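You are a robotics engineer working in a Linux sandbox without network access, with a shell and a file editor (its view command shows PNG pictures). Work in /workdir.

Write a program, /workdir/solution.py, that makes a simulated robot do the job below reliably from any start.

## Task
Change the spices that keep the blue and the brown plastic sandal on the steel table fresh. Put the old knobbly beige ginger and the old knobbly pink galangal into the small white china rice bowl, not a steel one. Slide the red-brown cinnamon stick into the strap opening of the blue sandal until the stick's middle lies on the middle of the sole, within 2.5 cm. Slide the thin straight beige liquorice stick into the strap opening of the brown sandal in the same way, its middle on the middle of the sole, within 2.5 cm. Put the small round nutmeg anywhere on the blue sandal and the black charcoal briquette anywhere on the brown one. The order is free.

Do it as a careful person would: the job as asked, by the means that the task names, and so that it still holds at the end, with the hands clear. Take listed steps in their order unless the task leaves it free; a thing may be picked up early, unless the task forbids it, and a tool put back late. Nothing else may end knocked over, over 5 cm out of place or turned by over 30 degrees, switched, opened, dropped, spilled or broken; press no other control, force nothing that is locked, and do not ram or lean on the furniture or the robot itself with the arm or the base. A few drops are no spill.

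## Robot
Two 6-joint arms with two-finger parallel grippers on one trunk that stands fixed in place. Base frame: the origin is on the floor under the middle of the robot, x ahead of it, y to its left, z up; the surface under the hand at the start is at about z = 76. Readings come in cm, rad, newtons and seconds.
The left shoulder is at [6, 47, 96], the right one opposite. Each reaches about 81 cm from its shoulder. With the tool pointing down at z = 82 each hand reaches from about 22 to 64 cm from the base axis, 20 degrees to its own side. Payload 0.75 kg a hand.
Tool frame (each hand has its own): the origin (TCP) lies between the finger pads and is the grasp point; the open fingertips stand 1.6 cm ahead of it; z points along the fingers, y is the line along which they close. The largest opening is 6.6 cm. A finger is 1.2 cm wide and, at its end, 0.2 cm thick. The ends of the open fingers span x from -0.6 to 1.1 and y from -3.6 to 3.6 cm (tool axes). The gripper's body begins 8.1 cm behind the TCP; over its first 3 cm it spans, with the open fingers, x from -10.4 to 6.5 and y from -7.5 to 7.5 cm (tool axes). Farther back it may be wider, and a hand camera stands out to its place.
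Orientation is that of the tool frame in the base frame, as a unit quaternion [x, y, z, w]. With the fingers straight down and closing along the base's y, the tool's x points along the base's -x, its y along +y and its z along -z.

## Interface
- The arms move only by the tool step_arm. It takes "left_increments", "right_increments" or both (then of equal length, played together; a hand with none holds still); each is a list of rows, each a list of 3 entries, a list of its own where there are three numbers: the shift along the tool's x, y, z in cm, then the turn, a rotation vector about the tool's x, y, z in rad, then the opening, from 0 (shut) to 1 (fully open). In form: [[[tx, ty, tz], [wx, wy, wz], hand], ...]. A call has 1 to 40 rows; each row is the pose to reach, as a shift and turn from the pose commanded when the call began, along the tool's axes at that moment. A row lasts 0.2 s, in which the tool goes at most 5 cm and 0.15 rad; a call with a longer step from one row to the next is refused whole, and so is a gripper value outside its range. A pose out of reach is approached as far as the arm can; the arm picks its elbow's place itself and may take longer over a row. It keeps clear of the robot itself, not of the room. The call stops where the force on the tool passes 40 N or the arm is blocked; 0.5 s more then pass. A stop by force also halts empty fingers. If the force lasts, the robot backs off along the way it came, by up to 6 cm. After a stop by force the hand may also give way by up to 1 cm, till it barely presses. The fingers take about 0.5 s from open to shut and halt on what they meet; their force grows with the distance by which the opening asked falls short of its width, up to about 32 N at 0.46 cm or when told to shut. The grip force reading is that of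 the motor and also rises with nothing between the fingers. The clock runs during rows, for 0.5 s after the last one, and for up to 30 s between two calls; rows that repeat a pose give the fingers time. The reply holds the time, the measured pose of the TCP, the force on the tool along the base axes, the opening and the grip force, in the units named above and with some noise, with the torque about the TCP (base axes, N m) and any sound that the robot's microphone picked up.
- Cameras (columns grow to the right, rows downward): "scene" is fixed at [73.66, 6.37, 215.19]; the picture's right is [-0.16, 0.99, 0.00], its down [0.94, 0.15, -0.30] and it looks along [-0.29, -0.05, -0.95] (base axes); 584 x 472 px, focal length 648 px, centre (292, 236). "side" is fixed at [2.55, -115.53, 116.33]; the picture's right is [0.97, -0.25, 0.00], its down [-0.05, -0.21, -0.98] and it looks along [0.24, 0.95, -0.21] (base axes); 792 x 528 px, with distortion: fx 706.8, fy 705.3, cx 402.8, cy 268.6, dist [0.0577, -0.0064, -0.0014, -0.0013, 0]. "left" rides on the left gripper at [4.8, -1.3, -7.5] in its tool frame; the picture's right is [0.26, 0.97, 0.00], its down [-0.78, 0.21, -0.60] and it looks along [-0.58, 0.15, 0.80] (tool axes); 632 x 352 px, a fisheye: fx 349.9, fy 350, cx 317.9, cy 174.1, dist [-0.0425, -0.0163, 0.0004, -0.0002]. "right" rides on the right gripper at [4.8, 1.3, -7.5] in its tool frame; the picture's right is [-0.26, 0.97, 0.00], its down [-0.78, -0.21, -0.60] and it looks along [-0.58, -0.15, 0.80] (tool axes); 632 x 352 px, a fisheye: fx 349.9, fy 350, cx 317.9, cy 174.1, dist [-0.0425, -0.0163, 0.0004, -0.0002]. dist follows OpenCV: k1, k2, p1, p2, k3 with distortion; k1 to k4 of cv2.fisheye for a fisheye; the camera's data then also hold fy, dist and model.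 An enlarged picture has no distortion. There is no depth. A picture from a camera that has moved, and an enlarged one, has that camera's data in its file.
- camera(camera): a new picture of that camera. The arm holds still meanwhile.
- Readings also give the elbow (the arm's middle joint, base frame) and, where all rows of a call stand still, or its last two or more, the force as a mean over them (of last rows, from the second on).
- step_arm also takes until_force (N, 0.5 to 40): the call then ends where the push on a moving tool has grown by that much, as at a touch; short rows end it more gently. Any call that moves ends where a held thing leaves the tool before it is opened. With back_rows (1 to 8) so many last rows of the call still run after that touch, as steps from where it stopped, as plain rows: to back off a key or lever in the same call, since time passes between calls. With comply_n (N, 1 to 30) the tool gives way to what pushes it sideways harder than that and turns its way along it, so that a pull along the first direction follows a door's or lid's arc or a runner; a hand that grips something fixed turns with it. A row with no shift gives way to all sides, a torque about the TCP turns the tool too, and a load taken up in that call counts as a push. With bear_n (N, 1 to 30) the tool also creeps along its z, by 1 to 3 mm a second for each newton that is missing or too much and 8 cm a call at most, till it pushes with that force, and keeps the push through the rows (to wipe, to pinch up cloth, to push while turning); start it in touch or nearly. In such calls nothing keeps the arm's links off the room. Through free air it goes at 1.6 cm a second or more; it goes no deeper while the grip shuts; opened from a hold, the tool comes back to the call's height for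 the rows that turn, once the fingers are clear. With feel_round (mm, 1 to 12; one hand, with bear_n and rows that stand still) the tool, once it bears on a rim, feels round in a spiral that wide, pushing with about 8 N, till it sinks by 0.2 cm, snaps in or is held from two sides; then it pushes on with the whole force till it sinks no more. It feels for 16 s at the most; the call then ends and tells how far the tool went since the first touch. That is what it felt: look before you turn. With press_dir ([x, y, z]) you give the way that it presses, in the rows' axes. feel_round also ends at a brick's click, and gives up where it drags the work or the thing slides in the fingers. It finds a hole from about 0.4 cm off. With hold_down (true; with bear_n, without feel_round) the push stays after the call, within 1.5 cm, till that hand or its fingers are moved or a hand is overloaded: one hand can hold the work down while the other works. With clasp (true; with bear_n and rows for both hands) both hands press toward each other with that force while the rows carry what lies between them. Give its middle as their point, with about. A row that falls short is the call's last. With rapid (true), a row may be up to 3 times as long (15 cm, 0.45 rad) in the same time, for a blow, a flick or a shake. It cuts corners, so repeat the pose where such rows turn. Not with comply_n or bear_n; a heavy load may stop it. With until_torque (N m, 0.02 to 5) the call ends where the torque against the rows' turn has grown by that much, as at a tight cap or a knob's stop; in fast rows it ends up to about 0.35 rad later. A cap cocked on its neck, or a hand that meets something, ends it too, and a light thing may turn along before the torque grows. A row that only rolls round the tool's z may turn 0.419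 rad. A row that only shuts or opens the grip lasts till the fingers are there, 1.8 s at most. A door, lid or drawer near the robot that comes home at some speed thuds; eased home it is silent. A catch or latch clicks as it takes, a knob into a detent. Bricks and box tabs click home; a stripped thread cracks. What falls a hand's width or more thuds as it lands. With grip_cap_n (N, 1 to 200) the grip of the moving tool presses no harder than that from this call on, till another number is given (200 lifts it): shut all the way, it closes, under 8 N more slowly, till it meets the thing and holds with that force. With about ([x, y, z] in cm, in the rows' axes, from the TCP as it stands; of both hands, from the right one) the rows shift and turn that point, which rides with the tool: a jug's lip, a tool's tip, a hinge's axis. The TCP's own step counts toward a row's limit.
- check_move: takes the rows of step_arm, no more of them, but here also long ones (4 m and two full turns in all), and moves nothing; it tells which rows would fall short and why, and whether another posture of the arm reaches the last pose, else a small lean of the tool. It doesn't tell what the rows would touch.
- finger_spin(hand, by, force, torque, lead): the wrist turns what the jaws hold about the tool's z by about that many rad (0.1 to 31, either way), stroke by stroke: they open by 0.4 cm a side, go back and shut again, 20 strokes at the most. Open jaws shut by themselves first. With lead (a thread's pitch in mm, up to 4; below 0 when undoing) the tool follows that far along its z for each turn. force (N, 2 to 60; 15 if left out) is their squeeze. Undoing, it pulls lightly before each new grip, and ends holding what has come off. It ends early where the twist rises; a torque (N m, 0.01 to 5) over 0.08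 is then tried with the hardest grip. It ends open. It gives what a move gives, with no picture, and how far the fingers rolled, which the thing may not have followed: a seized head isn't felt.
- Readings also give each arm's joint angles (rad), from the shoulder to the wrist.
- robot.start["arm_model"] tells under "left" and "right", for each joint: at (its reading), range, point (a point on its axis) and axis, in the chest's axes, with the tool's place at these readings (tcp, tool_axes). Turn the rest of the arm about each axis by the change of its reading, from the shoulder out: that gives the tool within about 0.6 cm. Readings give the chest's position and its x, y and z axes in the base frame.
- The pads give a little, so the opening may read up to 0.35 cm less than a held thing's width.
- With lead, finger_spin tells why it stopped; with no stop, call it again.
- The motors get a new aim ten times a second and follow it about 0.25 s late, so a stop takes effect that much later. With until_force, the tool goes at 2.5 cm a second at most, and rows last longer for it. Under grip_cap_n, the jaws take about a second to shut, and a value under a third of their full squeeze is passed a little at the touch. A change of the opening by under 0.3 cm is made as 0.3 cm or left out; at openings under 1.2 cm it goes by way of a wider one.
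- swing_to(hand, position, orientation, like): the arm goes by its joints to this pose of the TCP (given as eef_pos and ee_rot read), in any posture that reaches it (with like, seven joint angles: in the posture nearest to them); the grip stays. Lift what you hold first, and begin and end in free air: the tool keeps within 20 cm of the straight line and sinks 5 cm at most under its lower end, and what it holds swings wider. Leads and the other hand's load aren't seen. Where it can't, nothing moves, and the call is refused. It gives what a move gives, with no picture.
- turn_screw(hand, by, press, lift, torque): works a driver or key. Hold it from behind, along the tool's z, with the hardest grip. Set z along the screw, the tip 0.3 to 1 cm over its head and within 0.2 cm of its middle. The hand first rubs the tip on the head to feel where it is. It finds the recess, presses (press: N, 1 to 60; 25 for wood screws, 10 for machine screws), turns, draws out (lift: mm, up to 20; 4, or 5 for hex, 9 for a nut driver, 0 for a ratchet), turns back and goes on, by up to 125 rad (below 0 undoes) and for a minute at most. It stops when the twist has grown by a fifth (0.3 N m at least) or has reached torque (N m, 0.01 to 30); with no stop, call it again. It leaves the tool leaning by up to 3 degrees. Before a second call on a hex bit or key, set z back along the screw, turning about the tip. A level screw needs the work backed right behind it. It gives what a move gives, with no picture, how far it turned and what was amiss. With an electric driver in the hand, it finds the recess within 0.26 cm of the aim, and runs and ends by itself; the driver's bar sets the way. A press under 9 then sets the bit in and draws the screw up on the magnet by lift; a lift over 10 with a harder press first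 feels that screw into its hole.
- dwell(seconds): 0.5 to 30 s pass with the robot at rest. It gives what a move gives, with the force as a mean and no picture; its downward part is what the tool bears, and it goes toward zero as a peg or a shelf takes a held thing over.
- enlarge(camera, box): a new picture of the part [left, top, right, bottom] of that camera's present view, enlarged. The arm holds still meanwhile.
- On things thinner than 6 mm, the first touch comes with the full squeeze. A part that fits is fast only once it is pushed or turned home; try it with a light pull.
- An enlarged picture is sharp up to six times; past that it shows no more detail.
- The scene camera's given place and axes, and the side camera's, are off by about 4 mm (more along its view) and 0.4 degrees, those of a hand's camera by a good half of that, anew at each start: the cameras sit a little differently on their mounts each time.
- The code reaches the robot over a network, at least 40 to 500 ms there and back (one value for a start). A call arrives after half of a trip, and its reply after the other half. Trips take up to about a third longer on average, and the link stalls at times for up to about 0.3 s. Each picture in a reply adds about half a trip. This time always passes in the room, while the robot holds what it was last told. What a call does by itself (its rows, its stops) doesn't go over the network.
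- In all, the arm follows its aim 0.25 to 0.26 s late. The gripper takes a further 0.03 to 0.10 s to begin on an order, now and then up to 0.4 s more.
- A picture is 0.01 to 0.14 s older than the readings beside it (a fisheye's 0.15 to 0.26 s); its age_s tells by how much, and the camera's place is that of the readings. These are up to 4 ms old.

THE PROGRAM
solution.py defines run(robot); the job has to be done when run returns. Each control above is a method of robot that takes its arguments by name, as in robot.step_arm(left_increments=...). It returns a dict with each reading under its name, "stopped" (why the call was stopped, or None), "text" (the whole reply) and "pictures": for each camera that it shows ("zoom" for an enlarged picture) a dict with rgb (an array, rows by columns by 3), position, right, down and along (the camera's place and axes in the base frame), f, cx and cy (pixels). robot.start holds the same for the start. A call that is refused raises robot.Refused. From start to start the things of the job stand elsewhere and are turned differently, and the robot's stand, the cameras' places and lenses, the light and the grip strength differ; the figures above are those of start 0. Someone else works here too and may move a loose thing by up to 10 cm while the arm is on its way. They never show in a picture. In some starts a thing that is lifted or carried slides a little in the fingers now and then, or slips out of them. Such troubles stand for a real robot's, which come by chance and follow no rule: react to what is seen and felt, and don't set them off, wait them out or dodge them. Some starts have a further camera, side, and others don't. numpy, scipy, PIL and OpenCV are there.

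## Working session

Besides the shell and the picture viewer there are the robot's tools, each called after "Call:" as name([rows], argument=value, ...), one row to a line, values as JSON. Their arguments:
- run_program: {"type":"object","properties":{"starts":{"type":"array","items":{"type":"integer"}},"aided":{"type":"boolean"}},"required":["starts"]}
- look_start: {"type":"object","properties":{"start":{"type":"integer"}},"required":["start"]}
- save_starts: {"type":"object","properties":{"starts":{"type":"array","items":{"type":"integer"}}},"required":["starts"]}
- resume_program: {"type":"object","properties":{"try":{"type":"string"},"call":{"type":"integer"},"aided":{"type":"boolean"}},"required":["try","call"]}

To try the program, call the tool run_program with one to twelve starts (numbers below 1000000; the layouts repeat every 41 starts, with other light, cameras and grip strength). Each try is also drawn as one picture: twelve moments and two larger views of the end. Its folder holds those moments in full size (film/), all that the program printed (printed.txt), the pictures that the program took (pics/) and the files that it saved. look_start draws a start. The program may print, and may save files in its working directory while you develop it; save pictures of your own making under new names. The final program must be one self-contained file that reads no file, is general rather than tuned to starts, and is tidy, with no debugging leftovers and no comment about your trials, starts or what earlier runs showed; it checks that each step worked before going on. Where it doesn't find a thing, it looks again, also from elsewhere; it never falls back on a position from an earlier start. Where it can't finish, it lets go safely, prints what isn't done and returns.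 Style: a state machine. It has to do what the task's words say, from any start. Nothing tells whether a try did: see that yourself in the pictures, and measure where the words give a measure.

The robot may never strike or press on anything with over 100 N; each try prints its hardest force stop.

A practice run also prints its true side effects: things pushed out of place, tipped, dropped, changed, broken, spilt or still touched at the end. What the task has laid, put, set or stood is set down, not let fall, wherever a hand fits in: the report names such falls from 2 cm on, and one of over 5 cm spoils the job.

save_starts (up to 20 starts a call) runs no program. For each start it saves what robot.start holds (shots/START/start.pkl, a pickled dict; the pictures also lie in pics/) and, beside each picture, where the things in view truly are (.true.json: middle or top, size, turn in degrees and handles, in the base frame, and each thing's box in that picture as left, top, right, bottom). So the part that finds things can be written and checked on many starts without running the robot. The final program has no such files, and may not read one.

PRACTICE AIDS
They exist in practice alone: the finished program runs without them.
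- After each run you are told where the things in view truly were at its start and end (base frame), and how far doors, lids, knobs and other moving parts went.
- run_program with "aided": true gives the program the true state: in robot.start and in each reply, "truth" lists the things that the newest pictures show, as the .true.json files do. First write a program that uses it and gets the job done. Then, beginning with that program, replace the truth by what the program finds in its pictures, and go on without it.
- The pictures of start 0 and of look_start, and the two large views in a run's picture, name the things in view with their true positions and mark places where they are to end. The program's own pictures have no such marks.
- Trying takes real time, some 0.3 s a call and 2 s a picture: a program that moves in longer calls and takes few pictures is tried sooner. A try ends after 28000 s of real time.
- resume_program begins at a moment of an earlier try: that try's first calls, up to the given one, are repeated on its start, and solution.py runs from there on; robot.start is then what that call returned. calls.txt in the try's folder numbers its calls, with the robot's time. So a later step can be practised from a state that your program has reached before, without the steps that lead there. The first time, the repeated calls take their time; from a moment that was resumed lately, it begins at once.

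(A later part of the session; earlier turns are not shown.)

```bash
cd /workdir; cat src/p3_plan.py
```

```text
# ------------------------------------------------------------------------------------------------
# Grasps and places
# ------------------------------------------------------------------------------------------------

class Batch:
    """A dataclass of arrays with one row for each candidate."""

    def take(self, index):
        return replace(self, **{k: v[index] for k, v in vars(self).items() if isinstance(v, np.ndarray)})


@dataclass
class Grasps(Batch):
    """Tool poses in the frame of the thing as it lies in the hand.

    On the table that frame is the thing's own, turned by `spin`; the shutting fingers turn it further
    by `skew` about `anchor`.  `way_out` leads from the grasp to where the hand hovers."""
    spin: np.ndarray
    skew: np.ndarray
    anchor: np.ndarray
    pos: np.ndarray
    rot: np.ndarray
    way_out: np.ndarray
    opening: np.ndarray
    cost: np.ndarray

    def route(self, thing):
        """TCP points (..., 3, 3) and tool axes from the grasp on this thing out to the hover."""
        heading = turn(2, thing.yaw + self.spin + self.skew)
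        pos = thing.centre + apply(turn(2, thing.yaw + self.spin), self.anchor) + apply(heading, self.pos - self.anchor)
        points = pos[..., None, :] + apply(heading[..., None, :, :], self.way_out)
        return points, np.broadcast_to((heading @ self.rot)[..., None, :, :], points.shape + (3,))

    def load(self, thing):
        """The thing's spheres in the tool frame, for a single grasp."""
        balls = thing.balls()
        return np.column_stack([(balls[:, :3] - self.pos) @ self.rot, balls[:, 3]])


@dataclass
class Places(Batch):
    """Poses in which a thing may be let go: its middle, its axes and the height of what bears it.

    A stick comes in along `slide`, from where its nose is still clear of the strap.  To let the hand
    lean less or more, its nose may be raised by the angles `nose_up` at the slide's end and start."""
    pos: np.ndarray
    rot: np.ndarray
    cost: np.ndarray
    floor: float
    slide: np.ndarray = None
    nose_up: np.ndarray = None

    def moved(self, before, after):
        """A single place, carried along with its goal from one pose to another."""
        rot = turn(2, wrap(after.yaw - before.yaw))
        pos = np.append(after.xy, 0) + rot @ (self.pos - np.append(before.xy, 0))
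        return replace(self, pos=pos, rot=rot @ self.rot, slide=None if self.slide is None else rot @ self.slide)

    def expected(self, thing, others):
        """The thing as it should lie after being let go at a single place."""
        yaw = np.arctan2(self.rot[1, 0], self.rot[0, 0])
        thing = replace(thing, x=self.pos[0], y=self.pos[1], yaw=yaw, sure=False, faint=False)
        return replace(thing, floor=floor_under(thing, others))

    def route(self, thing, grasp):
        """TCP points and tool axes from the place out to the hover, for a single grasp."""
        pos, rot = self.held(thing, grasp, 0 if self.slide is None else self.nose_up[..., 0])
        if self.slide is None:
            lift = 2.5 if thing.name in ROOTS else 0.8 if thing.name in STICKS else 1.5
            points = pos[..., None, :] + way_out(rot, lift)
            return points, np.broadcast_to(rot[..., None, :, :], points.shape + (3,))
        start, start_rot = self.held(thing, grasp, self.nose_up[..., 1])
        start = start - self.slide
        return (np.stack([pos, pos + 0.6 * UP, start + 0.8 * UP, start + 4.5 * UP], -2),
                np.stack([rot, rot, start_rot, start_rot], -3))

    def held(self, thing, grasp, nose_up):
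        """The tool's pose with the thing at its place, tipped about the grip, neither sinking into the floor."""
        across = np.cross(self.rot[..., 0], UP)
        tipped = Rotation.from_rotvec(across * np.asarray(nose_up)[..., None]).as_matrix() @ self.rot
        pos = self.pos + apply(self.rot, grasp.anchor) + apply(tipped, grasp.pos - grasp.anchor)
        rot = tipped @ grasp.rot
        dip = thing.shape.length / 2 * np.abs(np.sin(nose_up)) + grasp.anchor[0] * np.sin(nose_up)
        sunk = self.floor + tip_depth(rot, release_opening(thing)) - 0.25 - pos[..., 2]
        return pos + np.maximum(sunk, dip)[..., None] * UP, rot


@dataclass
class Shoves(Batch):
    """Tool poses, in a sandal's frame, with the fingers a gap before the edge of the strap on which they will push."""
    pos: np.ndarray
    rot: np.ndarray
    opening: np.ndarray
    gap: np.ndarray
    cost: np.ndarray

    def route(self, sandal):
        """TCP points and tool axes from before the strap out to the hover."""
        heading = turn(2, sandal.yaw)
        rot = heading @ self.rot
        points = (np.append(sandal.xy, SOLE) + apply(heading, self.pos))[..., None, :] + way_out(rot, 1.5)
        return points, np.broadcast_to(rot[..., None, :, :], points.shape + (3,))


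def way_out(rot, lift, level=0.0):
    """Offsets of the TCP: none, up by lift, then back along the tool (or level, as that goes to 1)."""
    back = -rot[..., 2] * (1 - np.multiply.outer(level, 0.8 * UP))
    up = np.broadcast_to(np.multiply.outer(lift, UP), back.shape)
    return np.stack([0 * up, up, up + 4.5 * back / norm(back)[..., None]], -2)


def tip_depth(rot, opening):
    """How far the lowest corner of the finger tips lies under the TCP."""
    down = -rot[..., 2, :]
    return (down[..., 0] * FINGER_MIDDLE + 0.6 * np.abs(down[..., 0]) + down[..., 2] * FINGER_TIP
            + (opening / 2 + 0.2) * np.abs(down[..., 1]))


def release_opening(thing):
    return min(thing.shape.width + (2.2 if thing.name in ROOTS else 1.5), FULL_OPENING)


def sample(wide, count, *ranges):
    """Values for some parameters, each given as (usual values, widest range or list of values)."""
    if not wide:
        return combinations(*[usual for usual, _ in ranges])
    rng = np.random.default_rng(1)
    return np.array([rng.choice(span, count) if isinstance(span, list) else rng.uniform(*span, count)
                     for _, span in ranges], float)


def grasps_for(thing, wide):
    """The usual grasps of a thing, or a wide choice for tight spots."""
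    s, rad, count = thing.shape, np.radians, 40000
    none, half_turns = ((0,), [0]), ((0, 180), [0, 180])
    any_turn, openings = (range(0, 360, 15), (0, 360)), (s.openings, (s.openings[1] - 0.4, FULL_OPENING))
    if thing.name in STICKS:
        end = -s.length / 2
        ranges = (half_turns, none, half_turns, (range(-50, 51, 10), list(range(-50, 51, 4))), ((0, -8, 8), [0, -8, 8]),
                  (s.openings, list(s.openings)), ((end + 1.3,), [end + 1.3, end + 1.0]), none)
        depth, gap, least_bite, count = 1.25, 0.0, 0.18, 3000
    elif thing.upright:
        ranges = (any_turn, none, none, (range(-70, 71, 10), (-88, 88)), ((0,), (-12, 12)),
                  openings, none, ((2.6,), (0, 3)))
        depth, gap, least_bite = 0.3, 0.0, -np.inf
    elif thing.name == "nutmeg":
        ranges = (any_turn, none, none, (range(-40, 41, 10), (-55, 55)), ((0, -8, 8), (-15, 15)),
                  (s.openings, (3.2, 4.8)), none, none)
        depth, gap, least_bite = 0.7, 0.1, 0.3
    else:
        ranges = (half_turns, ((0, -12, 12, -24, 24), (-48, 48)), none, (range(-60, 61, 10), (-72, 72)),
                  ((0, -8, 8), (-18, 18)), openings, ((0,), (1.2 - s.length / 2, s.length / 2 - 1.2)), none)
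        depth, gap, least_bite = 0.7, 0.15, 0.3
    spin, skew, flip, pitch, roll, opening, along, height, low = sample(wide, count, *ranges, ((0,), [0, 0, 1]))
    spin, skew, flip, pitch, roll = rad([spin, skew, flip, pitch, roll])
    anchor = np.stack([along, 0 * along, height], 1)
    rot = turn(0, roll) @ turn(1, pitch) @ FINGERS_DOWN @ turn(2, flip)
    pos = anchor - apply(rot, (FINGER_MIDDLE, 0, depth))
    sunk = gap + tip_depth(rot, opening) - pos[:, 2] - s.height / 2
    pos += ((sunk if thing.name in STICKS else np.maximum(sunk, 0)) / np.cos(roll))[:, None] * turn(0, roll)[..., 2]
    flat = turn(0, -roll)
    bite = tip_depth(flat @ rot, 0 * opening) - apply(flat, pos)[:, 2]
    pads = np.array([(FINGER_MIDDLE + side * (0.6 + 0.36 * back), y, FINGER_TIP - back)
                     for side in (-1, 0, 1) for y in (-0.5, 0.5) for back in (0, 1, 2, 3)])
    pads = pads * np.stack([np.ones_like(opening), opening, np.ones_like(opening)], 1)[:, None]
    pads = anchor[:, None] + apply(turn(2, skew)[:, None], (pos - anchor)[:, None] + apply(rot[:, None], pads))
    balls = thing.balls()
    play = segment_distance(np.moveaxis(pads, -1, 0), balls[0, :3], balls[-1, :3]).min(1) - balls[0, 3]
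    cost = 1.2 * pitch ** 2 + 20 * roll ** 2 + 4 * skew ** 2 + 0.3 * (flip > 0) + 0.3 * low
    cost += 2.5 * np.maximum(min(1.4, (s.openings[0] - 2 * balls[0, 3]) / 2) - play, 0) ** 2
    cost += 0.6 * np.maximum(s.openings[0] - opening, 0) / (s.openings[0] - s.openings[1])
    if thing.name in STICKS:
        cost += 2 * (1.3 - s.length / 2 - along)
    elif thing.upright:
        cost += 0.5 * np.abs(wrap(spin, np.pi / 3)) + 0.3 * np.abs(height - 2.6)
    else:
        cost += 0.5 * along ** 2 + 0.5 * wrap(spin, np.pi) ** 2
    grasps = Grasps(spin, skew, anchor, pos, rot, way_out(rot, 1.5 - low, low), opening, cost)
    return grasps.take((bite >= least_bite) & (play > 0.25))


def places_for(thing, things, wide):
    """The poses that put a thing where the task wants it."""
    s, goal, rad = thing.shape, things[GOAL[thing.name]], np.radians
    if thing.name in ROOTS:
        yaw, roll, pitch = rad(combinations(range(0, 360, 15), (0, -20, 20), (0, -15, 15)))
        others = [things[n] for n in ROOTS if n != thing.name and n in things and in_bowl(things[n], goal)]
        height = TABLE + (4.7 if others else 3.0) + 2.5 * np.abs(pitch)
        pos = np.column_stack([np.tile(goal.xy, (len(yaw), 1)), height])
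        return Places(pos, turn(2, yaw) @ turn(0, roll) @ turn(1, pitch), 3 * roll ** 2 + 10 * pitch ** 2, TABLE)
    if thing.name in STICKS:
        along, yaw, roll, last, first, gap = sample(
            wide, 8000, ((0, -0.6), (-1.3, 0)), ((0, -10, 10), (-24, 24)), (range(-36, 37, 12), (-56, 56)),
            ((0,), (-2, 13)), ((0,), (-20, 11)), ((1.6,), (0.7, 1.6)))
        yaw, roll, last, first = rad([yaw, roll, last, first])
        pos = np.append(goal.xy, SOLE + s.height / 2) + along[:, None] * goal.axis
        rot, cost = turn(2, goal.yaw + yaw) @ turn(0, roll), 1.6 * along ** 2 + 14 * yaw ** 2 + 4 * roll ** 2
        if is_threaded(thing, goal):
            return Places(pos, rot, cost, SOLE)
        slide = (along + s.length / 2 - STRAP_FROM + gap)[:, None] * goal.axis
        cost += 14 * last ** 2 + np.where(first > 0, 20, 8) * first ** 2 + (1.6 - gap) ** 2
        return Places(pos, rot, cost, SOLE, slide, np.column_stack([last, first]))
    spots = [(-8.4, 0, 0), (-7.4, 0, 0.4), (-9.4, 0, 1.0), (9.8, 0, 2.0 if thing.name == "charcoal" else 1.0)]
    if thing.name == "nutmeg":
        spots += [(-6.2, 0, 0.6), (-4, 2.2, 1.5), (-4, -2.2, 1.5)]
    spots = [(*spot, rad(a)) for spot in spots for a in range(0, 360, 5 if wide else 15)]
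    along, across, cost, yaw = np.array(spots).T
    pos = np.array([(*goal.to_world(a, b), SOLE + s.height / 2) for a, b in zip(along, across)])
    return Places(pos, turn(2, yaw), cost, SOLE)


def shoves_for(way):
    """The poses from which a sandal is slid so far toward its toe.  Open fingers side by side keep it straight."""
    sign, (edge, top) = np.sign(way), (STRAP_FROM, STRAP_HEIGHT) if way > 0 else (STRAP_TO, 0.8 * STRAP_HEIGHT)
    spin, pitch, opening, height, gap = combinations(range(0, 360, 10), range(-56, 57, 4), (1.3, 4.0), (1.0, 1.7, 2.3),
                                                     (1.1, 1.8, 2.5))
    rot = turn(2, np.radians(spin)) @ turn(1, np.radians(pitch)) @ FINGERS_DOWN
    back = (top - height - tip_depth(rot, opening)) / -rot[:, 2, 2]  # how far behind the TCP the edge meets the fingers
    girth = (1.1 + 0.36 * back) * np.abs(rot[:, 0, 0]) + (opening / 2 + 0.9 + 0.35 * back) * np.abs(rot[:, 0, 1])
    pos = np.outer(edge - sign * (girth + gap), (1, 0, 0)) + top * UP + back[:, None] * rot[..., 2]
    cost = 6 * np.maximum(-sign * rot[:, 0, 2], 0) ** 2 + 1.5 * (opening < 2) + 0.5 * height ** 2
    return Shoves(pos - FINGER_MIDDLE * rot[..., 0], rot, opening, gap, cost).take((opening < 2) | (spin % 180 == 0))


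def shoved(things, sandal, way):
    """All things as they should lie once a sandal, with what is on it, has slid so far toward its toe."""
    dx, dy, _ = way * sandal.axis
    return {name: replace(t, x=t.x + dx, y=t.y + dy, sure=False) if name == sandal.name or bearer_of(t, [sandal]) else t
            for name, t in things.items()}


def in_bowl(thing, bowl):
    return bowl is not None and thing.name in ROOTS and norm(thing.xy - bowl.xy) < 3.6


def is_threaded(thing, sandal):
    """Whether a thing is a stick that lies on the sole with one end under the strap."""
    if thing.name not in STICKS:
        return False
    along, across = sandal.to_local(thing.xy)
    half = thing.shape.length / 2 * abs(thing.axis @ sandal.axis)
    return abs(across) < 3.5 and along - half < STRAP_FROM < along + half


def bearer_of(thing, things):
    """The bowl or the sandal on which a small thing lies, or None."""
    for other in things if thing.name in GOAL else ():
        if other.name == "bowl" and in_bowl(thing, other) or other.name in SANDALS and sole_gap(other, *thing.xy) < 0:
            return other
    return None


def floor_under(thing, things):
    """The height of what bears a thing at this spot: the bowl, a sole or the table."""
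    bearer = bearer_of(thing, things)
    return TABLE if bearer is None else TABLE + 1.3 if bearer.name == "bowl" else SOLE


@dataclass
class Plan:
    """One carry: which arm takes the thing how, and where it lets go; or one shove of a sandal."""
    arm: Arm
    grasp: Grasps | Shoves
    place: Places
    cost: float
    is_stop: bool = False  # the place is on the table, on the way to the goal
    is_nudge: bool = False  # the thing is under the strap and is only slid further
    picked_at: int = 0  # the grasp's entry in the hand's trail
    way: float = 0.0  # how far a sandal is shoved toward its toe


class Planner:
    """Chooses arm, grasp and place for a thing, with a stop on the table where one carry will not do."""

    STOP_COST, EASY = 4.0, 3.5

    def __init__(self, arms, spaces, things, failed=()):
        self.arms, self.spaces, self.things, self.failed = arms, spaces, things, failed
        self.front = next(iter(spaces.values())).table_edge + EDGE_MARGIN

    def reluctance(self, arm, thing, rots):
        """A cost for grasps like those that have failed on the thing where it lies."""
        return sum(2.5 * np.exp(-((rots - rot) ** 2).sum((1, 2)) / 0.5) for name, xy, rot in self.failed
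                   if name == arm.name and norm(xy - thing.xy) < 3)

    def route_cost(self, arm, route, opening, floor, cost, limit, load=None, loaded_from=0):
        """Adds the cost of each route to `cost`; infinite where out of reach, not free or over the limit."""
        q, ok = arm.solve(*route)
        cost = cost + arm.strain(q).max(1) + 0.4 * np.maximum(self.front - 3 - route[0][:, -1, 0], 0)
        alive = np.flatnonzero(ok.all(1) & (np.abs(np.diff(q, axis=1)).max((1, 2)) < 0.7) & (cost < limit))
        room, opening = np.full(len(q), np.inf), np.broadcast_to(opening, len(q))
        for i in range(q.shape[1]):
            if len(alive):
                room[alive] = np.minimum(room[alive], self.spaces[arm.name].clearance(
                    arm, q[alive, i], opening[alive], load if i >= loaded_from else None, floor))
                alive = alive[room[alive] > 0]
        out = np.full(len(q), np.inf)
        out[alive] = cost[alive] + 1.6 * np.maximum(1.8 - room[alive], 0) ** 2
        return out

    def best_place(self, arm, thing, grasp, places, limit=np.inf):
        """Cost and pose of the best of these places for one grasp."""
        places = places.take(places.cost < limit)
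        if not len(places.cost):
            return np.inf, None
        route = places.route(thing, grasp)
        tilt = 0.5 * (1 + route[1][:, 0, 2, 2])
        loaded_from = 2 if thing.name in ROOTS else 3 if thing.name in STICKS and places.floor == SOLE else 0
        cost = self.route_cost(arm, route, release_opening(thing), places.floor, places.cost + tilt, limit,
                               grasp.load(thing), loaded_from)
        index = int(np.argmin(cost))
        return cost[index], places.take(index)

    def direct(self, thing, places, wide, limit=np.inf):
        """The cheapest single carry under the limit, or None."""
        best, grasps = None, grasps_for(thing, wide)
        for arm in self.arms:
            if norm(places.pos[:, :2] - arm.shoulder[:2]).min() > arm.upper + arm.fore + arm.hand:
                continue
            route = grasps.route(thing)
            costs = self.route_cost(arm, route, grasps.opening, thing.floor,
                                    grasps.cost + self.reluctance(arm, thing, route[1][:, 0]), limit)
            tried = []
            for index in np.argsort(costs):
                grasp = grasps.take(index)
                if costs[index] >= limit or len(tried) > 80:
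                    break
                key = np.append(grasp.rot[2], 0.1 * grasp.anchor)
                if any(norm(key - other) < 0.025 for other in tried):
                    continue
                tried.append(key)
                cost, place = self.best_place(arm, thing, grasp, places, limit - costs[index])
                if costs[index] + cost < limit:
                    limit = costs[index] + cost
                    best = Plan(arm, grasp, place, limit)
        return best

    def to_goal(self, thing, limit=np.inf):
        best = self.direct(thing, places_for(thing, self.things, False), False, limit)
        if best is None or best.cost > self.EASY:
            best = self.direct(thing, places_for(thing, self.things, True), True,
                               best.cost if best else limit) or best
        return best

    def free_spots(self, thing):
        """Points of bare table, the roomiest and those nearest to both shoulders first."""
        x, y = combinations(np.arange(self.front - 1, 56, 1.5), np.arange(-30, 31, 1.5))
        points = np.column_stack([x, y, np.full(len(x), TABLE + 1.5)])
        room = np.min([np.minimum(s.distance(points), s.sole_distance(points)) for s in self.spaces.values()], 0)
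        far = np.max([norm(points - arm.shoulder) for arm in self.arms], 0)
        cost = np.where(room > 4.0, np.maximum(7 - room, 0) ** 2 + 0.5 * np.maximum(far - 58, 0), np.inf)
        spots = []
        for index in np.argsort(cost):
            if np.isfinite(cost[index]) and all(norm(points[index, :2] - s) > 5 for s in spots):
                spots.append(points[index, :2])
        return [s for s in spots if norm(s - thing.xy) > 3][:4]

    def stops(self, thing):
        """Places on the table, each costed with the carry from there to the goal."""
        rows = []
        for spot in self.free_spots(thing):
            for yaw in np.radians((0, 45, 90, 135) if thing.shape.length > 5 else (0,)):
                stop = replace(thing, x=spot[0], y=spot[1], yaw=yaw, floor=TABLE)
                onward = self.direct(stop, places_for(stop, self.things, False), False)
                if onward is None and yaw == 0:
                    onward = self.to_goal(stop)
                if onward:
                    turns = np.radians(np.arange(0, 360, 180 if thing.shape.length > 5 else 15))
                    rows += [(*stop.centre, yaw + t, onward.cost + self.STOP_COST) for t in turns]
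        rows = np.array(rows).reshape(-1, 5)
        return Places(rows[:, :3], turn(2, rows[:, 3]), rows[:, 4], TABLE)

    def has_room_to_slide(self, sandal, way):
        """Whether the sandal's leading end stays on bare table."""
        end = HALF_SOLE[HALF_SOLE[:, 0] * np.sign(way) > 10.5]
        x, y = np.transpose([sandal.to_world(along + step, side * across) for along, across in end
                             for side in (-1, 0, 1) for step in np.linspace(np.sign(way), way, 8)])
        points = np.column_stack([x, y, np.full(len(x), TABLE + 0.5)])
        return all(space.distance(points).min() > 0 and x.min() > space.table_edge + 1
                   and all(sole_gap(s, x, y).min() > 0 for s in space.sandals if s.name != sandal.name)
                   for space in self.spaces.values())

    def shove(self, sandal, way, later):
        """The best plan to slide a sandal so far toward its toe, or None; `later` are planners for its way."""
        shoves, plans = shoves_for(way), []
        for arm in self.arms if self.has_room_to_slide(sandal, way) else ():
            cost = shoves.cost + self.reluctance(arm, sandal, shoves.route(sandal)[1][:, 0])
            for planner in (self, *later):
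                route = shoves.route(planner.things[sandal.name])
                cost = planner.route_cost(arm, route, shoves.opening, SOLE, cost, np.inf)
            if np.isfinite(cost.min()):
                plans.append(Plan(arm, shoves.take(np.argmin(cost)), None, cost.min(), way=way))
        return min(plans, key=lambda plan: plan.cost, default=None)

    def plan(self, thing):
        best = self.to_goal(thing)
        if is_threaded(thing, self.things[GOAL[thing.name]]):
            return best and replace(best, is_nudge=True)
        if best is None or best.cost > self.STOP_COST + 1:
            stops = self.stops(thing)
            for wide in (False, True):
                if len(stops.cost) and (best is None or best.cost > self.STOP_COST + wide * self.EASY):
                    first = self.direct(thing, stops, wide, best.cost if best else np.inf)
                    best = replace(first, is_stop=True) if first else best
        return best
```

```bash
cd /workdir; cat src/p5_sight.py
```

```text
# ------------------------------------------------------------------------------------------------
# Matching outlines to pictures
# ------------------------------------------------------------------------------------------------

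def ramp(values, zero, one):
    return np.clip((values - zero) / (one - zero), 0, 1)


def tints(rgb):
    """How red, how yellow and how vivid colours are, on a logarithmic scale."""
    red, green, blue = np.moveaxis(rgb + 0.02, -1, 0)
    return np.log(np.stack([red / green, green / blue, np.maximum(red - blue, 0) + 0.04], -1))


def whitened(picture):
    """A picture's colours from 0 to 1; where part of it is burnt out, that part is made pure white."""
    rgb = np.asarray(picture["rgb"], np.float32) / 255
    bright, brightest = np.percentile(cv2.blur(rgb, (5, 5))[::3, ::3], (98.5, 99.8), (0, 1)).astype(np.float32)
    return np.minimum(rgb / bright, 1) if bright.min() > 0.8 and np.all(brightest - bright < 0.015) else rgb


def circle(count):
    angles = np.arange(count) * 2 * np.pi / count
    return np.column_stack([np.cos(angles), np.sin(angles), 0 * angles])


GLOBE = np.vstack([circle(12) * np.cos(a) + UP * np.sin(a) for a in (-1.1, -0.55, 0, 0.55, 1.1)] + [UP, -UP])


def globes(centres, radii):
    """Points on some spheres."""
    return (np.reshape(centres, (-1, 1, 3)) + np.reshape(radii, (-1, 1, 1)) * GLOBE).reshape(-1, 3)


def machine_hulls(parts, xy, margin=0.4):
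    """The parts of a machine as sets of points, each to be taken as convex."""
    hulls = [combinations(*zip(np.subtract(low, margin), np.add(high, margin))).T for low, high in parts["boxes"]]
    hulls += [globes([a, b], radius + margin) for a, b, radius in parts["rods"]]
    hulls += [centre + np.roll(np.vstack([circle(16) * radius + end * half * UP for end in (1, -1)]), axis + 1, 1)
              for centre, axis, radius, half in parts["discs"]]
    return [hull + (*xy, TABLE) for hull in hulls]


STRAP = np.array([(along, side * across, SOLE + height * scale)
                  for along, scale in ((STRAP_FROM, 1.0), (STRAP_TO, 0.8)) for side in (-1, 1)
                  for across, height in ((4.7, 0), (4.5, 2.0), (3.3, 3.4), (1.3, STRAP_HEIGHT))])


def hull_of(thing):
    """Points of a thing that span its outline from any side; of the bowl, its rim."""
    if thing.name in SANDALS:
        points = np.vstack([[(along, side * across, z) for along, across in HALF_SOLE for side in (-1, 1)
                             for z in (TABLE, SOLE)]])
    elif thing.name == "bowl":
        points = circle(48) * 5.25 + BOWL_RIM * UP
    else:
        s = thing.shape
        if thing.name == "charcoal":
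            points = np.vstack([circle(12) * 1.85 + z * UP for z in (-4.5, 4.5)])
            points = points[:, ::-1] if thing.fallen else points
        elif thing.name == "nutmeg":
            points = GLOBE * (s.width + 0.3, s.width + 0.3, s.height) / 2
        else:
            rings = ((1, 1),) if thing.name in STICKS else ((0.5, 1), (1, 0.5))
            points = np.vstack([(circle(12)[:, ::-1] * girth + (end * along, 0, 0)) * (s.length, s.width, s.height) / 2
                                for along, girth in rings for end in (-1, 1)])
        points = points + thing.centre[2] * UP
    return points @ turn(2, thing.yaw).T + (thing.x, thing.y, 0)


class View:
    """A picture, freed of distortion, with its camera's pose and the convex things that block its sight.

    The green wheel is a blocker of its own kind: one can see between its spokes."""

    def __init__(self, picture, blockers=(), wheel=()):
        self.position = np.array(picture["position"], float)
        self.axes = np.column_stack([picture["right"], picture["down"], picture["along"]])
        self.f, self.middle = picture["f"], np.array([picture["cx"], picture["cy"]]) - 0.5
        rgb = whitened(picture)
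        self.valid, self.is_fixed = np.ones(rgb.shape[:2], np.float32), picture.get("model") != "fisheye"
        if not self.is_fixed:
            lens = np.array([[self.f, 0, self.middle[0]], [0, picture["fy"], self.middle[1]], [0, 0, 1]])
            size = (int(1.4 * rgb.shape[1]), int(1.4 * rgb.shape[0]))
            self.f, self.middle = 0.9 * self.f, np.array(size) / 2
            flat = np.array([[self.f, 0, self.middle[0]], [0, self.f, self.middle[1]], [0, 0, 1]])
            maps = cv2.fisheye.initUndistortRectifyMap(lens, np.array(picture["dist"], float), np.eye(3), flat, size,
                                                       cv2.CV_32FC1)
            rgb = cv2.GaussianBlur(rgb, (0, 0), 0.8)
            rgb = cv2.remap(rgb, *maps, cv2.INTER_LINEAR, borderMode=cv2.BORDER_REPLICATE)
            self.valid = cv2.remap(self.valid, *maps, cv2.INTER_NEAREST)
        self.rgb, self.blockers, self.wheel = cv2.GaussianBlur(rgb, (0, 0), 0.5), list(blockers), list(wheel)
        self.hue, self.saturation, self.value = cv2.split(cv2.cvtColor(self.rgb, cv2.COLOR_RGB2HSV))

    def local(self, points):
        return (points - self.position) @ self.axes

    def pixels(self, local):
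        return self.middle + self.f * local[..., :2] / np.maximum(local[..., 2:], 0.3)

    def sample(self, image, points, shifts):
        """The image's values (shifts, points, channels) where these points show after each shift."""
        x, y, z = map(np.add.outer, np.float32(shifts @ self.axes[:2]).T, np.float32(self.local(points)).T)
        scale = np.float32(self.f) / np.maximum(z, 0.3)
        x, y = x * scale + np.float32(self.middle[0]), y * scale + np.float32(self.middle[1])
        return np.concatenate([cv2.remap(image, x[i:i + 30000], y[i:i + 30000], cv2.INTER_LINEAR)
                               for i in range(0, len(x), 30000)]).reshape(*x.shape, -1)

    def cover(self, hulls):
        """The pixels that these convex things fill."""
        mask = np.zeros(self.valid.shape, np.uint8)
        for hull in hulls:
            local = self.local(hull)
            front, back = local[local[:, 2] > 0.5], local[local[:, 2] <= 0.5][:, None]
            if len(front):
                cut = front + (back - front) * ((front[:, 2] - 0.5) / (front[:, 2] - back[..., 2]))[..., None]
                corners = self.pixels(np.vstack([front, cut.reshape(-1, 3)]))
                cv2.fillConvexPoly(mask, cv2.convexHull(np.round(corners).astype(np.int32)), 1)
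        return mask

    def shows(self, points):
        """Whether some of these points fall within the picture."""
        local = self.local(points)
        return np.any((local[:, 2] > 1) & np.all(np.abs(self.pixels(local) - self.middle) < self.middle, 1))

    def burnt_out(self, points):
        """For each point, whether the picture is burnt out there."""
        return self.sample(self.rgb, points, np.zeros((1, 2)))[0].min(1) > 0.94

    def is_behind(self, hull, points):
        """Whether a convex thing lies wholly beyond these points."""
        ray = points.mean(0) - self.position
        ways = GLOBE[GLOBE @ ray > 0.3 * norm(ray)].T
        return np.any((hull @ ways).min(0) > (points @ ways).max(0))

    def colour(self, hue, saturation, value=(-1, 0, 1, 2)):
        """How well each pixel keeps within soft bounds, each given as (0, 1, 1, 0) corners."""
        like = 1.0
        for channel, (a, b, c, d) in zip((self.hue, self.saturation, self.value), (hue, saturation, value)):
            like = like * ramp(channel, a, b) * ramp(channel, d, c)
        return like

    def outline(self, hull, count):
        """Evenly spaced points on the outline of a convex thing, and their outward directions."""
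        ray = hull.mean(0) - self.position
        ray /= norm(ray)
        depth = np.maximum((hull - self.position) @ ray, 0.3)
        flat = (hull - self.position) / depth[:, None]
        across = np.cross(ray, self.axes[:, 0])
        across /= norm(across)
        plane = np.column_stack([np.cross(across, ray), across])
        order = cv2.convexHull(np.float32(flat @ plane), returnPoints=False)[:, 0]
        order = np.append(order, order[0])
        way = np.append(0, np.cumsum(norm(np.diff(flat[order], axis=0))))
        marks = (np.arange(count) + 0.5) * way[-1] / count
        points = np.column_stack([np.interp(marks, way, column) for column in hull[order].T])
        normals = np.cross(np.roll(points, -1, 0) - np.roll(points, 1, 0), points - self.position)
        normals *= np.sign(((points - hull.mean(0)) * normals).sum()) / norm(normals)[:, None]
        return points, normals


ANY = (-1, 0, 360, 361)
GREEN = ((75, 90, 160, 175), (0.2, 0.32, 1, 2))
BLUE = ((185, 195, 228, 240), (0.15, 0.3, 1, 2))
COOL = ((65, 75, 260, 270), (0.1, 0.2, 1, 2))
PALE = (ANY, (-1, 0, 0.36, 0.5), (0.2, 0.35, 1, 2))
GLARING = ((25, 32, 58, 64), (0.05, 0.12, 1, 2), (0.9, 0.96, 1, 2))
CHINA = (ANY, (-1, 0, 0.45, 0.6), (0.12, 0.25, 1, 2))
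COLOURS = {"blue sandal": BLUE,
           "brown sandal": ((4, 11, 31, 36), (0.12, 0.24, 1, 2), (0.03, 0.08, 0.8, 0.92)),
           "ginger": ((23, 29, 47, 55), (0.15, 0.3, 1, 2), (0.1, 0.2, 1, 2)),
           "liquorice": ((26, 31, 52, 62), (0.1, 0.22, 1, 2), (0.1, 0.2, 1, 2)),
           "galangal": ((6, 13, 29, 35), (0.15, 0.3, 1, 2), (0.15, 0.3, 1, 2)),
           "cinnamon": ((2, 9, 26, 32), (0.1, 0.25, 1, 2), (0.03, 0.08, 0.85, 1.0)),
           "nutmeg": ((14, 20, 35, 41), (0.08, 0.2, 1, 2), (0.05, 0.12, 1, 2)),
           "charcoal": (ANY, (-1, 0, 1, 2), (-1, 0, 0.6, 0.78))}


class Evidence:
    """What one view says for and against poses of one thing."""

    def __init__(self, view, thing, others, nearby=True):
        self.view, others = view, {other.name: other for other in others if other.name != thing.name}
        level = SOLE - 1 if thing.name in SANDALS else BOWL_RIM - 1 if thing.name == "bowl" else thing.centre[2]
        ray = view.local(np.array([thing.x, thing.y, level]))
        depth = max(ray[2], 0.5 * norm(ray)) ** 1.5 / norm(ray) ** 0.5 if nearby else view.position[2] - level
        self.scale = view.f / max(depth, 8)  # pixels a cm

        def in_front(hulls):
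            return [np.maximum(hull, (-np.inf, -np.inf, level)) for hull in hulls if hull[:, 2].max() > level
                    and not (nearby and thing.upright and view.is_behind(hull, hull_of(thing)))]

        sandals, bowl = [other for other in others.values() if other.name in SANDALS], others.get("bowl")
        hulls = in_front(view.blockers + [STRAP @ turn(2, s.yaw).T + (s.x, s.y, 0) for s in sandals])
        hulls += [self.halo(other) for other in others.values() if other.name in GOAL and not in_bowl(other, bowl)]
        if bowl and thing.name in GOAL and thing.name not in ROOTS:
            hulls += in_front([np.vstack([hull_of(bowl), (bowl.x, bowl.y, TABLE)])])
        spokes = cv2.dilate(np.uint8(view.colour(*GREEN) > 0.5), np.ones((3, 3))) & view.cover(in_front(view.wheel))
        visible = view.valid * (1 - (view.cover(hulls) | spokes))
        self.soles = view.cover([hull_of(s) for s in sandals])
        self.brown_sole, self.brown = self.sole(others.get("brown sandal"))
        if thing.name == "bowl":
            channels = [*self.edges(), np.maximum(self.soles, 1 - view.colour(*CHINA))]
            visible = cv2.erode(visible, np.ones((5, 5)))
        elif thing.name in SANDALS:
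            contrast = self.redder() if thing.name == "brown sandal" else 1
            channels = [self.spread(view.colour(*COLOURS[thing.name]) * contrast, 12.0, 1.5)]
        elif thing.name == "charcoal":
            channels = [self.spread(view.colour(*COLOURS[thing.name]) * self.darker(), 7.0, 1.0)]
        else:
            channels = [self.spread(self.warm(thing.name, nearby), 4.5, 0.7)]
        self.image = cv2.merge([np.float32(visible * c) for c in [1] + channels])

    @staticmethod
    def halo(thing):
        """A thing with a margin, so that nothing of it is taken for another one."""
        spokes = hull_of(thing) - thing.centre
        return thing.centre + spokes * (1 + (0.5 if thing.name in ROOTS else 0.3) / norm(spokes))[:, None] \
            + 0.25 * np.sign(spokes @ np.cross(UP, thing.axis))[:, None] * np.cross(UP, thing.axis)

    def ground(self, image, width, operation=cv2.MORPH_OPEN):
        """The image without its peaks (or, closed, its dips) that are narrower than so many cm."""
        shrink = min(3.0 / self.scale, 1.0)
        small = cv2.blur(cv2.resize(image, None, fx=shrink, fy=shrink, interpolation=cv2.INTER_AREA), (2, 2))
        size = int(width * self.scale * shrink) | 1
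        small = cv2.morphologyEx(small, operation, cv2.getStructuringElement(cv2.MORPH_ELLIPSE, (size, size)))
        return cv2.resize(small, image.shape[::-1])

    def spread(self, like, width, reach):
        """Adds to the pixels of a thing's colour those beside them that are as dark, if their ground is burnt out.

        Glare pales a thing there, most of all at its edges.  It is at most `width` cm wide."""
        def mean(values, weights):
            size = (int(2 * reach * self.scale) | 1,) * 2
            total, weight = (cv2.blur(cv2.blur(np.float32(a), size), size) for a in (values * weights, weights))
            return total / (weight + 0.001)

        dark = 1 - self.view.rgb.min(2)
        ground = self.ground(dark, width)
        solid = ramp((dark - ground) / (np.abs(mean(dark - ground, like)) + 0.03), 0.4, 0.7)
        return np.maximum(like, ramp(ground, 0.25, 0.15) * solid * ramp(mean(like, solid), 0.1, 0.35))

    def sole(self, sandal):
        """The pixels that the brown sandal fills, and its tints, or None where too little of it shows."""
        sole = self.view.cover([hull_of(sandal)] if sandal else []) > 0
        brown = self.view.rgb[sole & (self.view.colour(*COLOURS["brown sandal"]) > 0.5)]
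        return sole, tints(np.median(brown, 0)) if len(brown) >= 50 else None

    def redder(self):
        """How clearly each pixel is redder than the table a sandal's width away."""
        red = tints(self.view.rgb)[..., 0]
        return ramp(red - self.ground(red, 14.0), 0.02, 0.07)

    def darker(self):
        """How clearly each pixel is dull, and darker than the table round it or greyer than the brown sandal."""
        view = self.view
        red, light = tints(view.rgb)[..., 0], np.log(view.value + 0.02)
        darker = ramp(self.ground(light, 7.0, cv2.MORPH_CLOSE) - light, 0.15, 0.5)
        dull = ramp(view.saturation * view.value, 0.2, 0.14) * ramp(red, -0.2, -0.1)
        grey = ramp(red, 0.3, 0.2) if self.brown is None else ramp(self.brown[0] - red, 0.05, 0.12)
        return dull * np.where(self.brown_sole, grey, darker * np.maximum(grey, ramp(view.value, 0.28, 0.2)))

    def warm(self, name, nearby):
        """How well each pixel has a spice's colour and is warmer than its ground, or brighter than a sole.

        What covers or shades the brown sole is painted over, so that no strip of that sole passes for a spice.
        In glare the red is cut off, and any light spice shows merely yellow: it is taken for the likeliest one."""
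        view = self.view
        cool = cv2.dilate(np.uint8(view.colour(*COOL) > 0.5), np.ones((5, 5))) > 0
        steel = view.rgb[(view.colour(*PALE) > 0.9) & (view.value < 0.9) & (view.hue < 90)]
        steel = np.median(steel, 0) if len(steel) else np.full(3, 0.5, np.float32)
        here, around = tints(view.rgb), tints(np.where(cool[..., None], steel, view.rgb))
        least = np.full(here.shape, -np.inf, np.float32)
        if self.brown is not None:
            around[self.brown_sole & (around[..., 0] < self.brown[0] - 0.08)] = self.brown
            around[self.brown_sole, 2] = self.ground(around[..., 2], 1.5, cv2.MORPH_CLOSE)[self.brown_sole]
            least[self.brown_sole] = self.brown + (0.05, 0.05, -0.3)
        width = 2.4 if name in STICKS else 4.5
        redder, yellower, vivid = (here[..., k] - np.maximum(self.ground(around[..., k], width), least[..., k])
                                   for k in range(3))
        on_brown = ramp(self.ground(around[..., 0], width, cv2.MORPH_CLOSE), 0.16, 0.22)
        yellow, light = ramp(yellower, 0.08, 0.2), np.log(view.rgb[..., 1] + 0.02)
        lighter = self.soles * ramp(light - self.ground(light, width), 0.12, 0.28) * ramp(view.value, 0.7, 0.85)
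        contrast = np.max([ramp(redder, 0.03, 0.09), on_brown * ramp(vivid, 0.12, 0.3), lighter,
                           yellow * (name in ("liquorice", "ginger"))], 0)
        likely = name in LIGHT if nearby else np.select([self.brown_sole, self.soles > 0],
                                                        [name == "galangal", name == "ginger"], name == "liquorice")
        glaring = likely * view.colour(*GLARING) * np.maximum(yellow, lighter)
        like = np.maximum(view.colour(*COLOURS[name]) * contrast, glaring)
        enclosed = self.ground(np.float32(like), 2.0, cv2.MORPH_CLOSE) * (nearby and name in ROOTS)
        return np.maximum(like, ramp(view.rgb[..., 1], 0.85, 0.92) * ramp(enclosed, 0.4, 0.7))

    def edges(self):
        """The edges' direction as cosine and sine of twice their angle, weaker where faint or off their crest."""
        blur = max(0.1 * self.scale, 0.5)
        light = np.log(self.view.rgb + 0.05)
        smooth = cv2.GaussianBlur(light, (0, 0), blur) - cv2.GaussianBlur(light, (0, 0), 6 * blur)
        dx, dy = (cv2.Sobel(smooth, cv2.CV_32F, *order, scale=self.scale / 8) for order in ((1, 0), (0, 1)))
        xx, yy, xy = (cv2.GaussianBlur((a * b).mean(2), (0, 0), blur) for a, b in ((dx, dx), (dy, dy), (dx, dy)))
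        size = int(1.5 * self.scale) | 1
        crest = cv2.dilate(xx + yy, cv2.getStructuringElement(cv2.MORPH_ELLIPSE, (size, size)))
        weight = 1 / ((crest + 0.001) ** 0.4 * (xx + yy + 0.001) ** 0.6)
        return (xx - yy) * weight, 2 * xy * weight

    def along_edge(self, points, normals, shifts):
        """How well edges run along an outline, and the share of it that is in sight."""
        view = self.view
        out = view.pixels(view.local(points + 0.1 * normals)) - view.pixels(view.local(points))
        angle = 2 * np.arctan2(out[:, 1], out[:, 0])
        seen, cosine, sine, _ = np.moveaxis(view.sample(self.image, points, shifts), -1, 0)
        return (cosine * np.cos(angle) + sine * np.sin(angle)).mean(1), seen.mean(1)

    def crispness(self, thing):
        """How sharply the colour changes across most of an outline; the brown sole's own edge does not count."""
        points, normals = self.view.outline(hull_of(thing), 48)
        sole = cv2.erode(np.uint8(self.brown_sole), np.ones((int(1.2 * self.scale) | 1,) * 2))
        inner, outer, (seen, on_sole) = (
            self.view.sample(image, points + reach * normals, np.zeros((1, 2)))[0].T for image, reach in
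            ((self.view.rgb, -0.4), (self.view.rgb, 0.6), (cv2.merge([self.image[..., 0], np.float32(sole)]), 0.6)))
        middle = self.view.sample(np.float32(self.brown_sole), thing.centre[None], np.zeros((1, 2))).item()
        steps = np.abs(np.log((inner + 0.02) / (outer + 0.02))).max(0)[(seen > 0.9) & (on_sole >= middle)]
        return np.median(steps) if len(steps) > 4 else 0.0

    def scores(self, thing, shifts, count, slack):
        """For each shift of the thing: the share of its outline that the view bears out, and the share in sight.

        The outline is tested at `count` points and may be off by `slack` cm."""
        view = self.view
        points, normals = view.outline(hull_of(thing), count)
        if thing.name == "bowl":
            rim, seen = self.along_edge(points, normals, shifts)
            foot = circle(24) * BOWL_WALL[1, 0] + (thing.x, thing.y, TABLE + BOWL_WALL[1, 1])
            bottom, _ = self.along_edge(*view.outline(foot, count // 2), shifts)
            coloured = view.sample(self.image, points - normals, shifts)[..., 3].mean(1)
            return (rim + 0.2 * bottom - coloured - 0.1 * seen) / 0.85, seen
        low = points[:, 2] < points[:, 2].max() - 0.1
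        if thing.upright and not view.is_fixed and low.mean() > 0.3:  # the briquette's top can be as light as the steel
            points, normals = points[low], normals[low]
        band = max(0.9 if thing.name in SANDALS else 0.6, 1.8 * slack)
        depth = band if thing.name in SANDALS else min(band, 0.4 * thing.shape.width)
        inner, outer = (sum(k / 6 * view.sample(self.image, points + k / 3 * reach * normals, shifts)
                            for k in (1, 2, 3)) for reach in (-depth, band))
        seen, like = np.moveaxis(inner * (0.3 + 0.7 * outer[..., :1]), -1, 0)  # an edge needs both its sides
        return (1.5 * like - 0.5 * seen - outer[..., 1]).mean(1), seen.mean(1)


@dataclass
class Match:
    """A pose found for a thing, the share of its outline that is borne out and the share that is in sight."""
    thing: Thing
    score: float
    seen: float

    @property
    def quality(self):
        return self.score / max(self.seen, 0.2)

    @property
    def found(self):
        return self.quality > 0.5 and self.score > 0.22

    @property
    def is_clear(self):
        return self.quality > 0.62 and self.score > 0.35

    @property
    def refutes(self):
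        """Whether enough of the spot is in sight to say that the thing is not there."""
        return self.seen > 0.35 and self.quality < 0.25


def grid(low, high, step):
    x, y = np.meshgrid(*[(a + b) / 2 + step * np.arange(-int((b - a) / 2 / step), int((b - a) / 2 / step) + 1)
                         for a, b in zip(low, high)])
    return np.column_stack([x.ravel(), y.ravel()])


def fit(evidence, thing, low, high, swing, peaks=1, pull=0.0):
    """The best poses of a thing within a box on the table and within `swing` of its heading.

    Each square cm away from where the thing is thought to be costs `pull`."""
    is_sandal = thing.name in SANDALS
    is_round = thing.name in ("bowl", "nutmeg") or thing.upright
    step = 1.2 if is_sandal else 0.4 if thing.name in STICKS + ("bowl",) else 0.6
    yaw_step = np.radians(12 if thing.name in ROOTS else 8)
    swing = 0 if is_round else min(swing, np.pi if is_sandal else np.pi / 2)

    def best(start, shifts, yaws, count, slack, keep=1):
        parts = np.array([evidence.scores(replace(start, yaw=yaw), shifts, count, slack) for yaw in yaws])
        merit = parts[:, 0] - pull * norm(start.xy + shifts - thing.xy) ** 2
        merit -= 0.02 * (wrap(yaws - thing.yaw)[:, None] / max(swing, 0.1)) ** 2
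        found = []
        for _ in range(keep):
            k, i = np.unravel_index(np.argmax(merit), merit.shape)
            x, y = start.xy + shifts[i]
            found.append(Match(replace(start, x=x, y=y, yaw=wrap(yaws[k]), sure=True), *parts[k, :, i]))
            merit[np.ix_(np.abs(wrap(yaws - yaws[k])) < 2, norm(shifts - shifts[i]) < 3)] = -np.inf
        return found

    turns = np.arange(-int(swing / yaw_step), int(swing / yaw_step) + 1)
    matches = best(thing, grid(low, high, step) - thing.xy, thing.yaw + yaw_step * turns, 16, 0.7 * step, peaks)
    for index in range(peaks):
        for share in (0.5, 0.25, 0.1):
            start = matches[index].thing
            turns = np.arange(-2, 3) * (swing > 0) * share * yaw_step
            matches[index], = best(start, grid((-3, -3), (3, 3), 1) * share * step, start.yaw + np.unique(turns), 64,
                                   (0.15 + 0.5 * share) * step)
    return sorted(matches, key=lambda m: -m.score)
```

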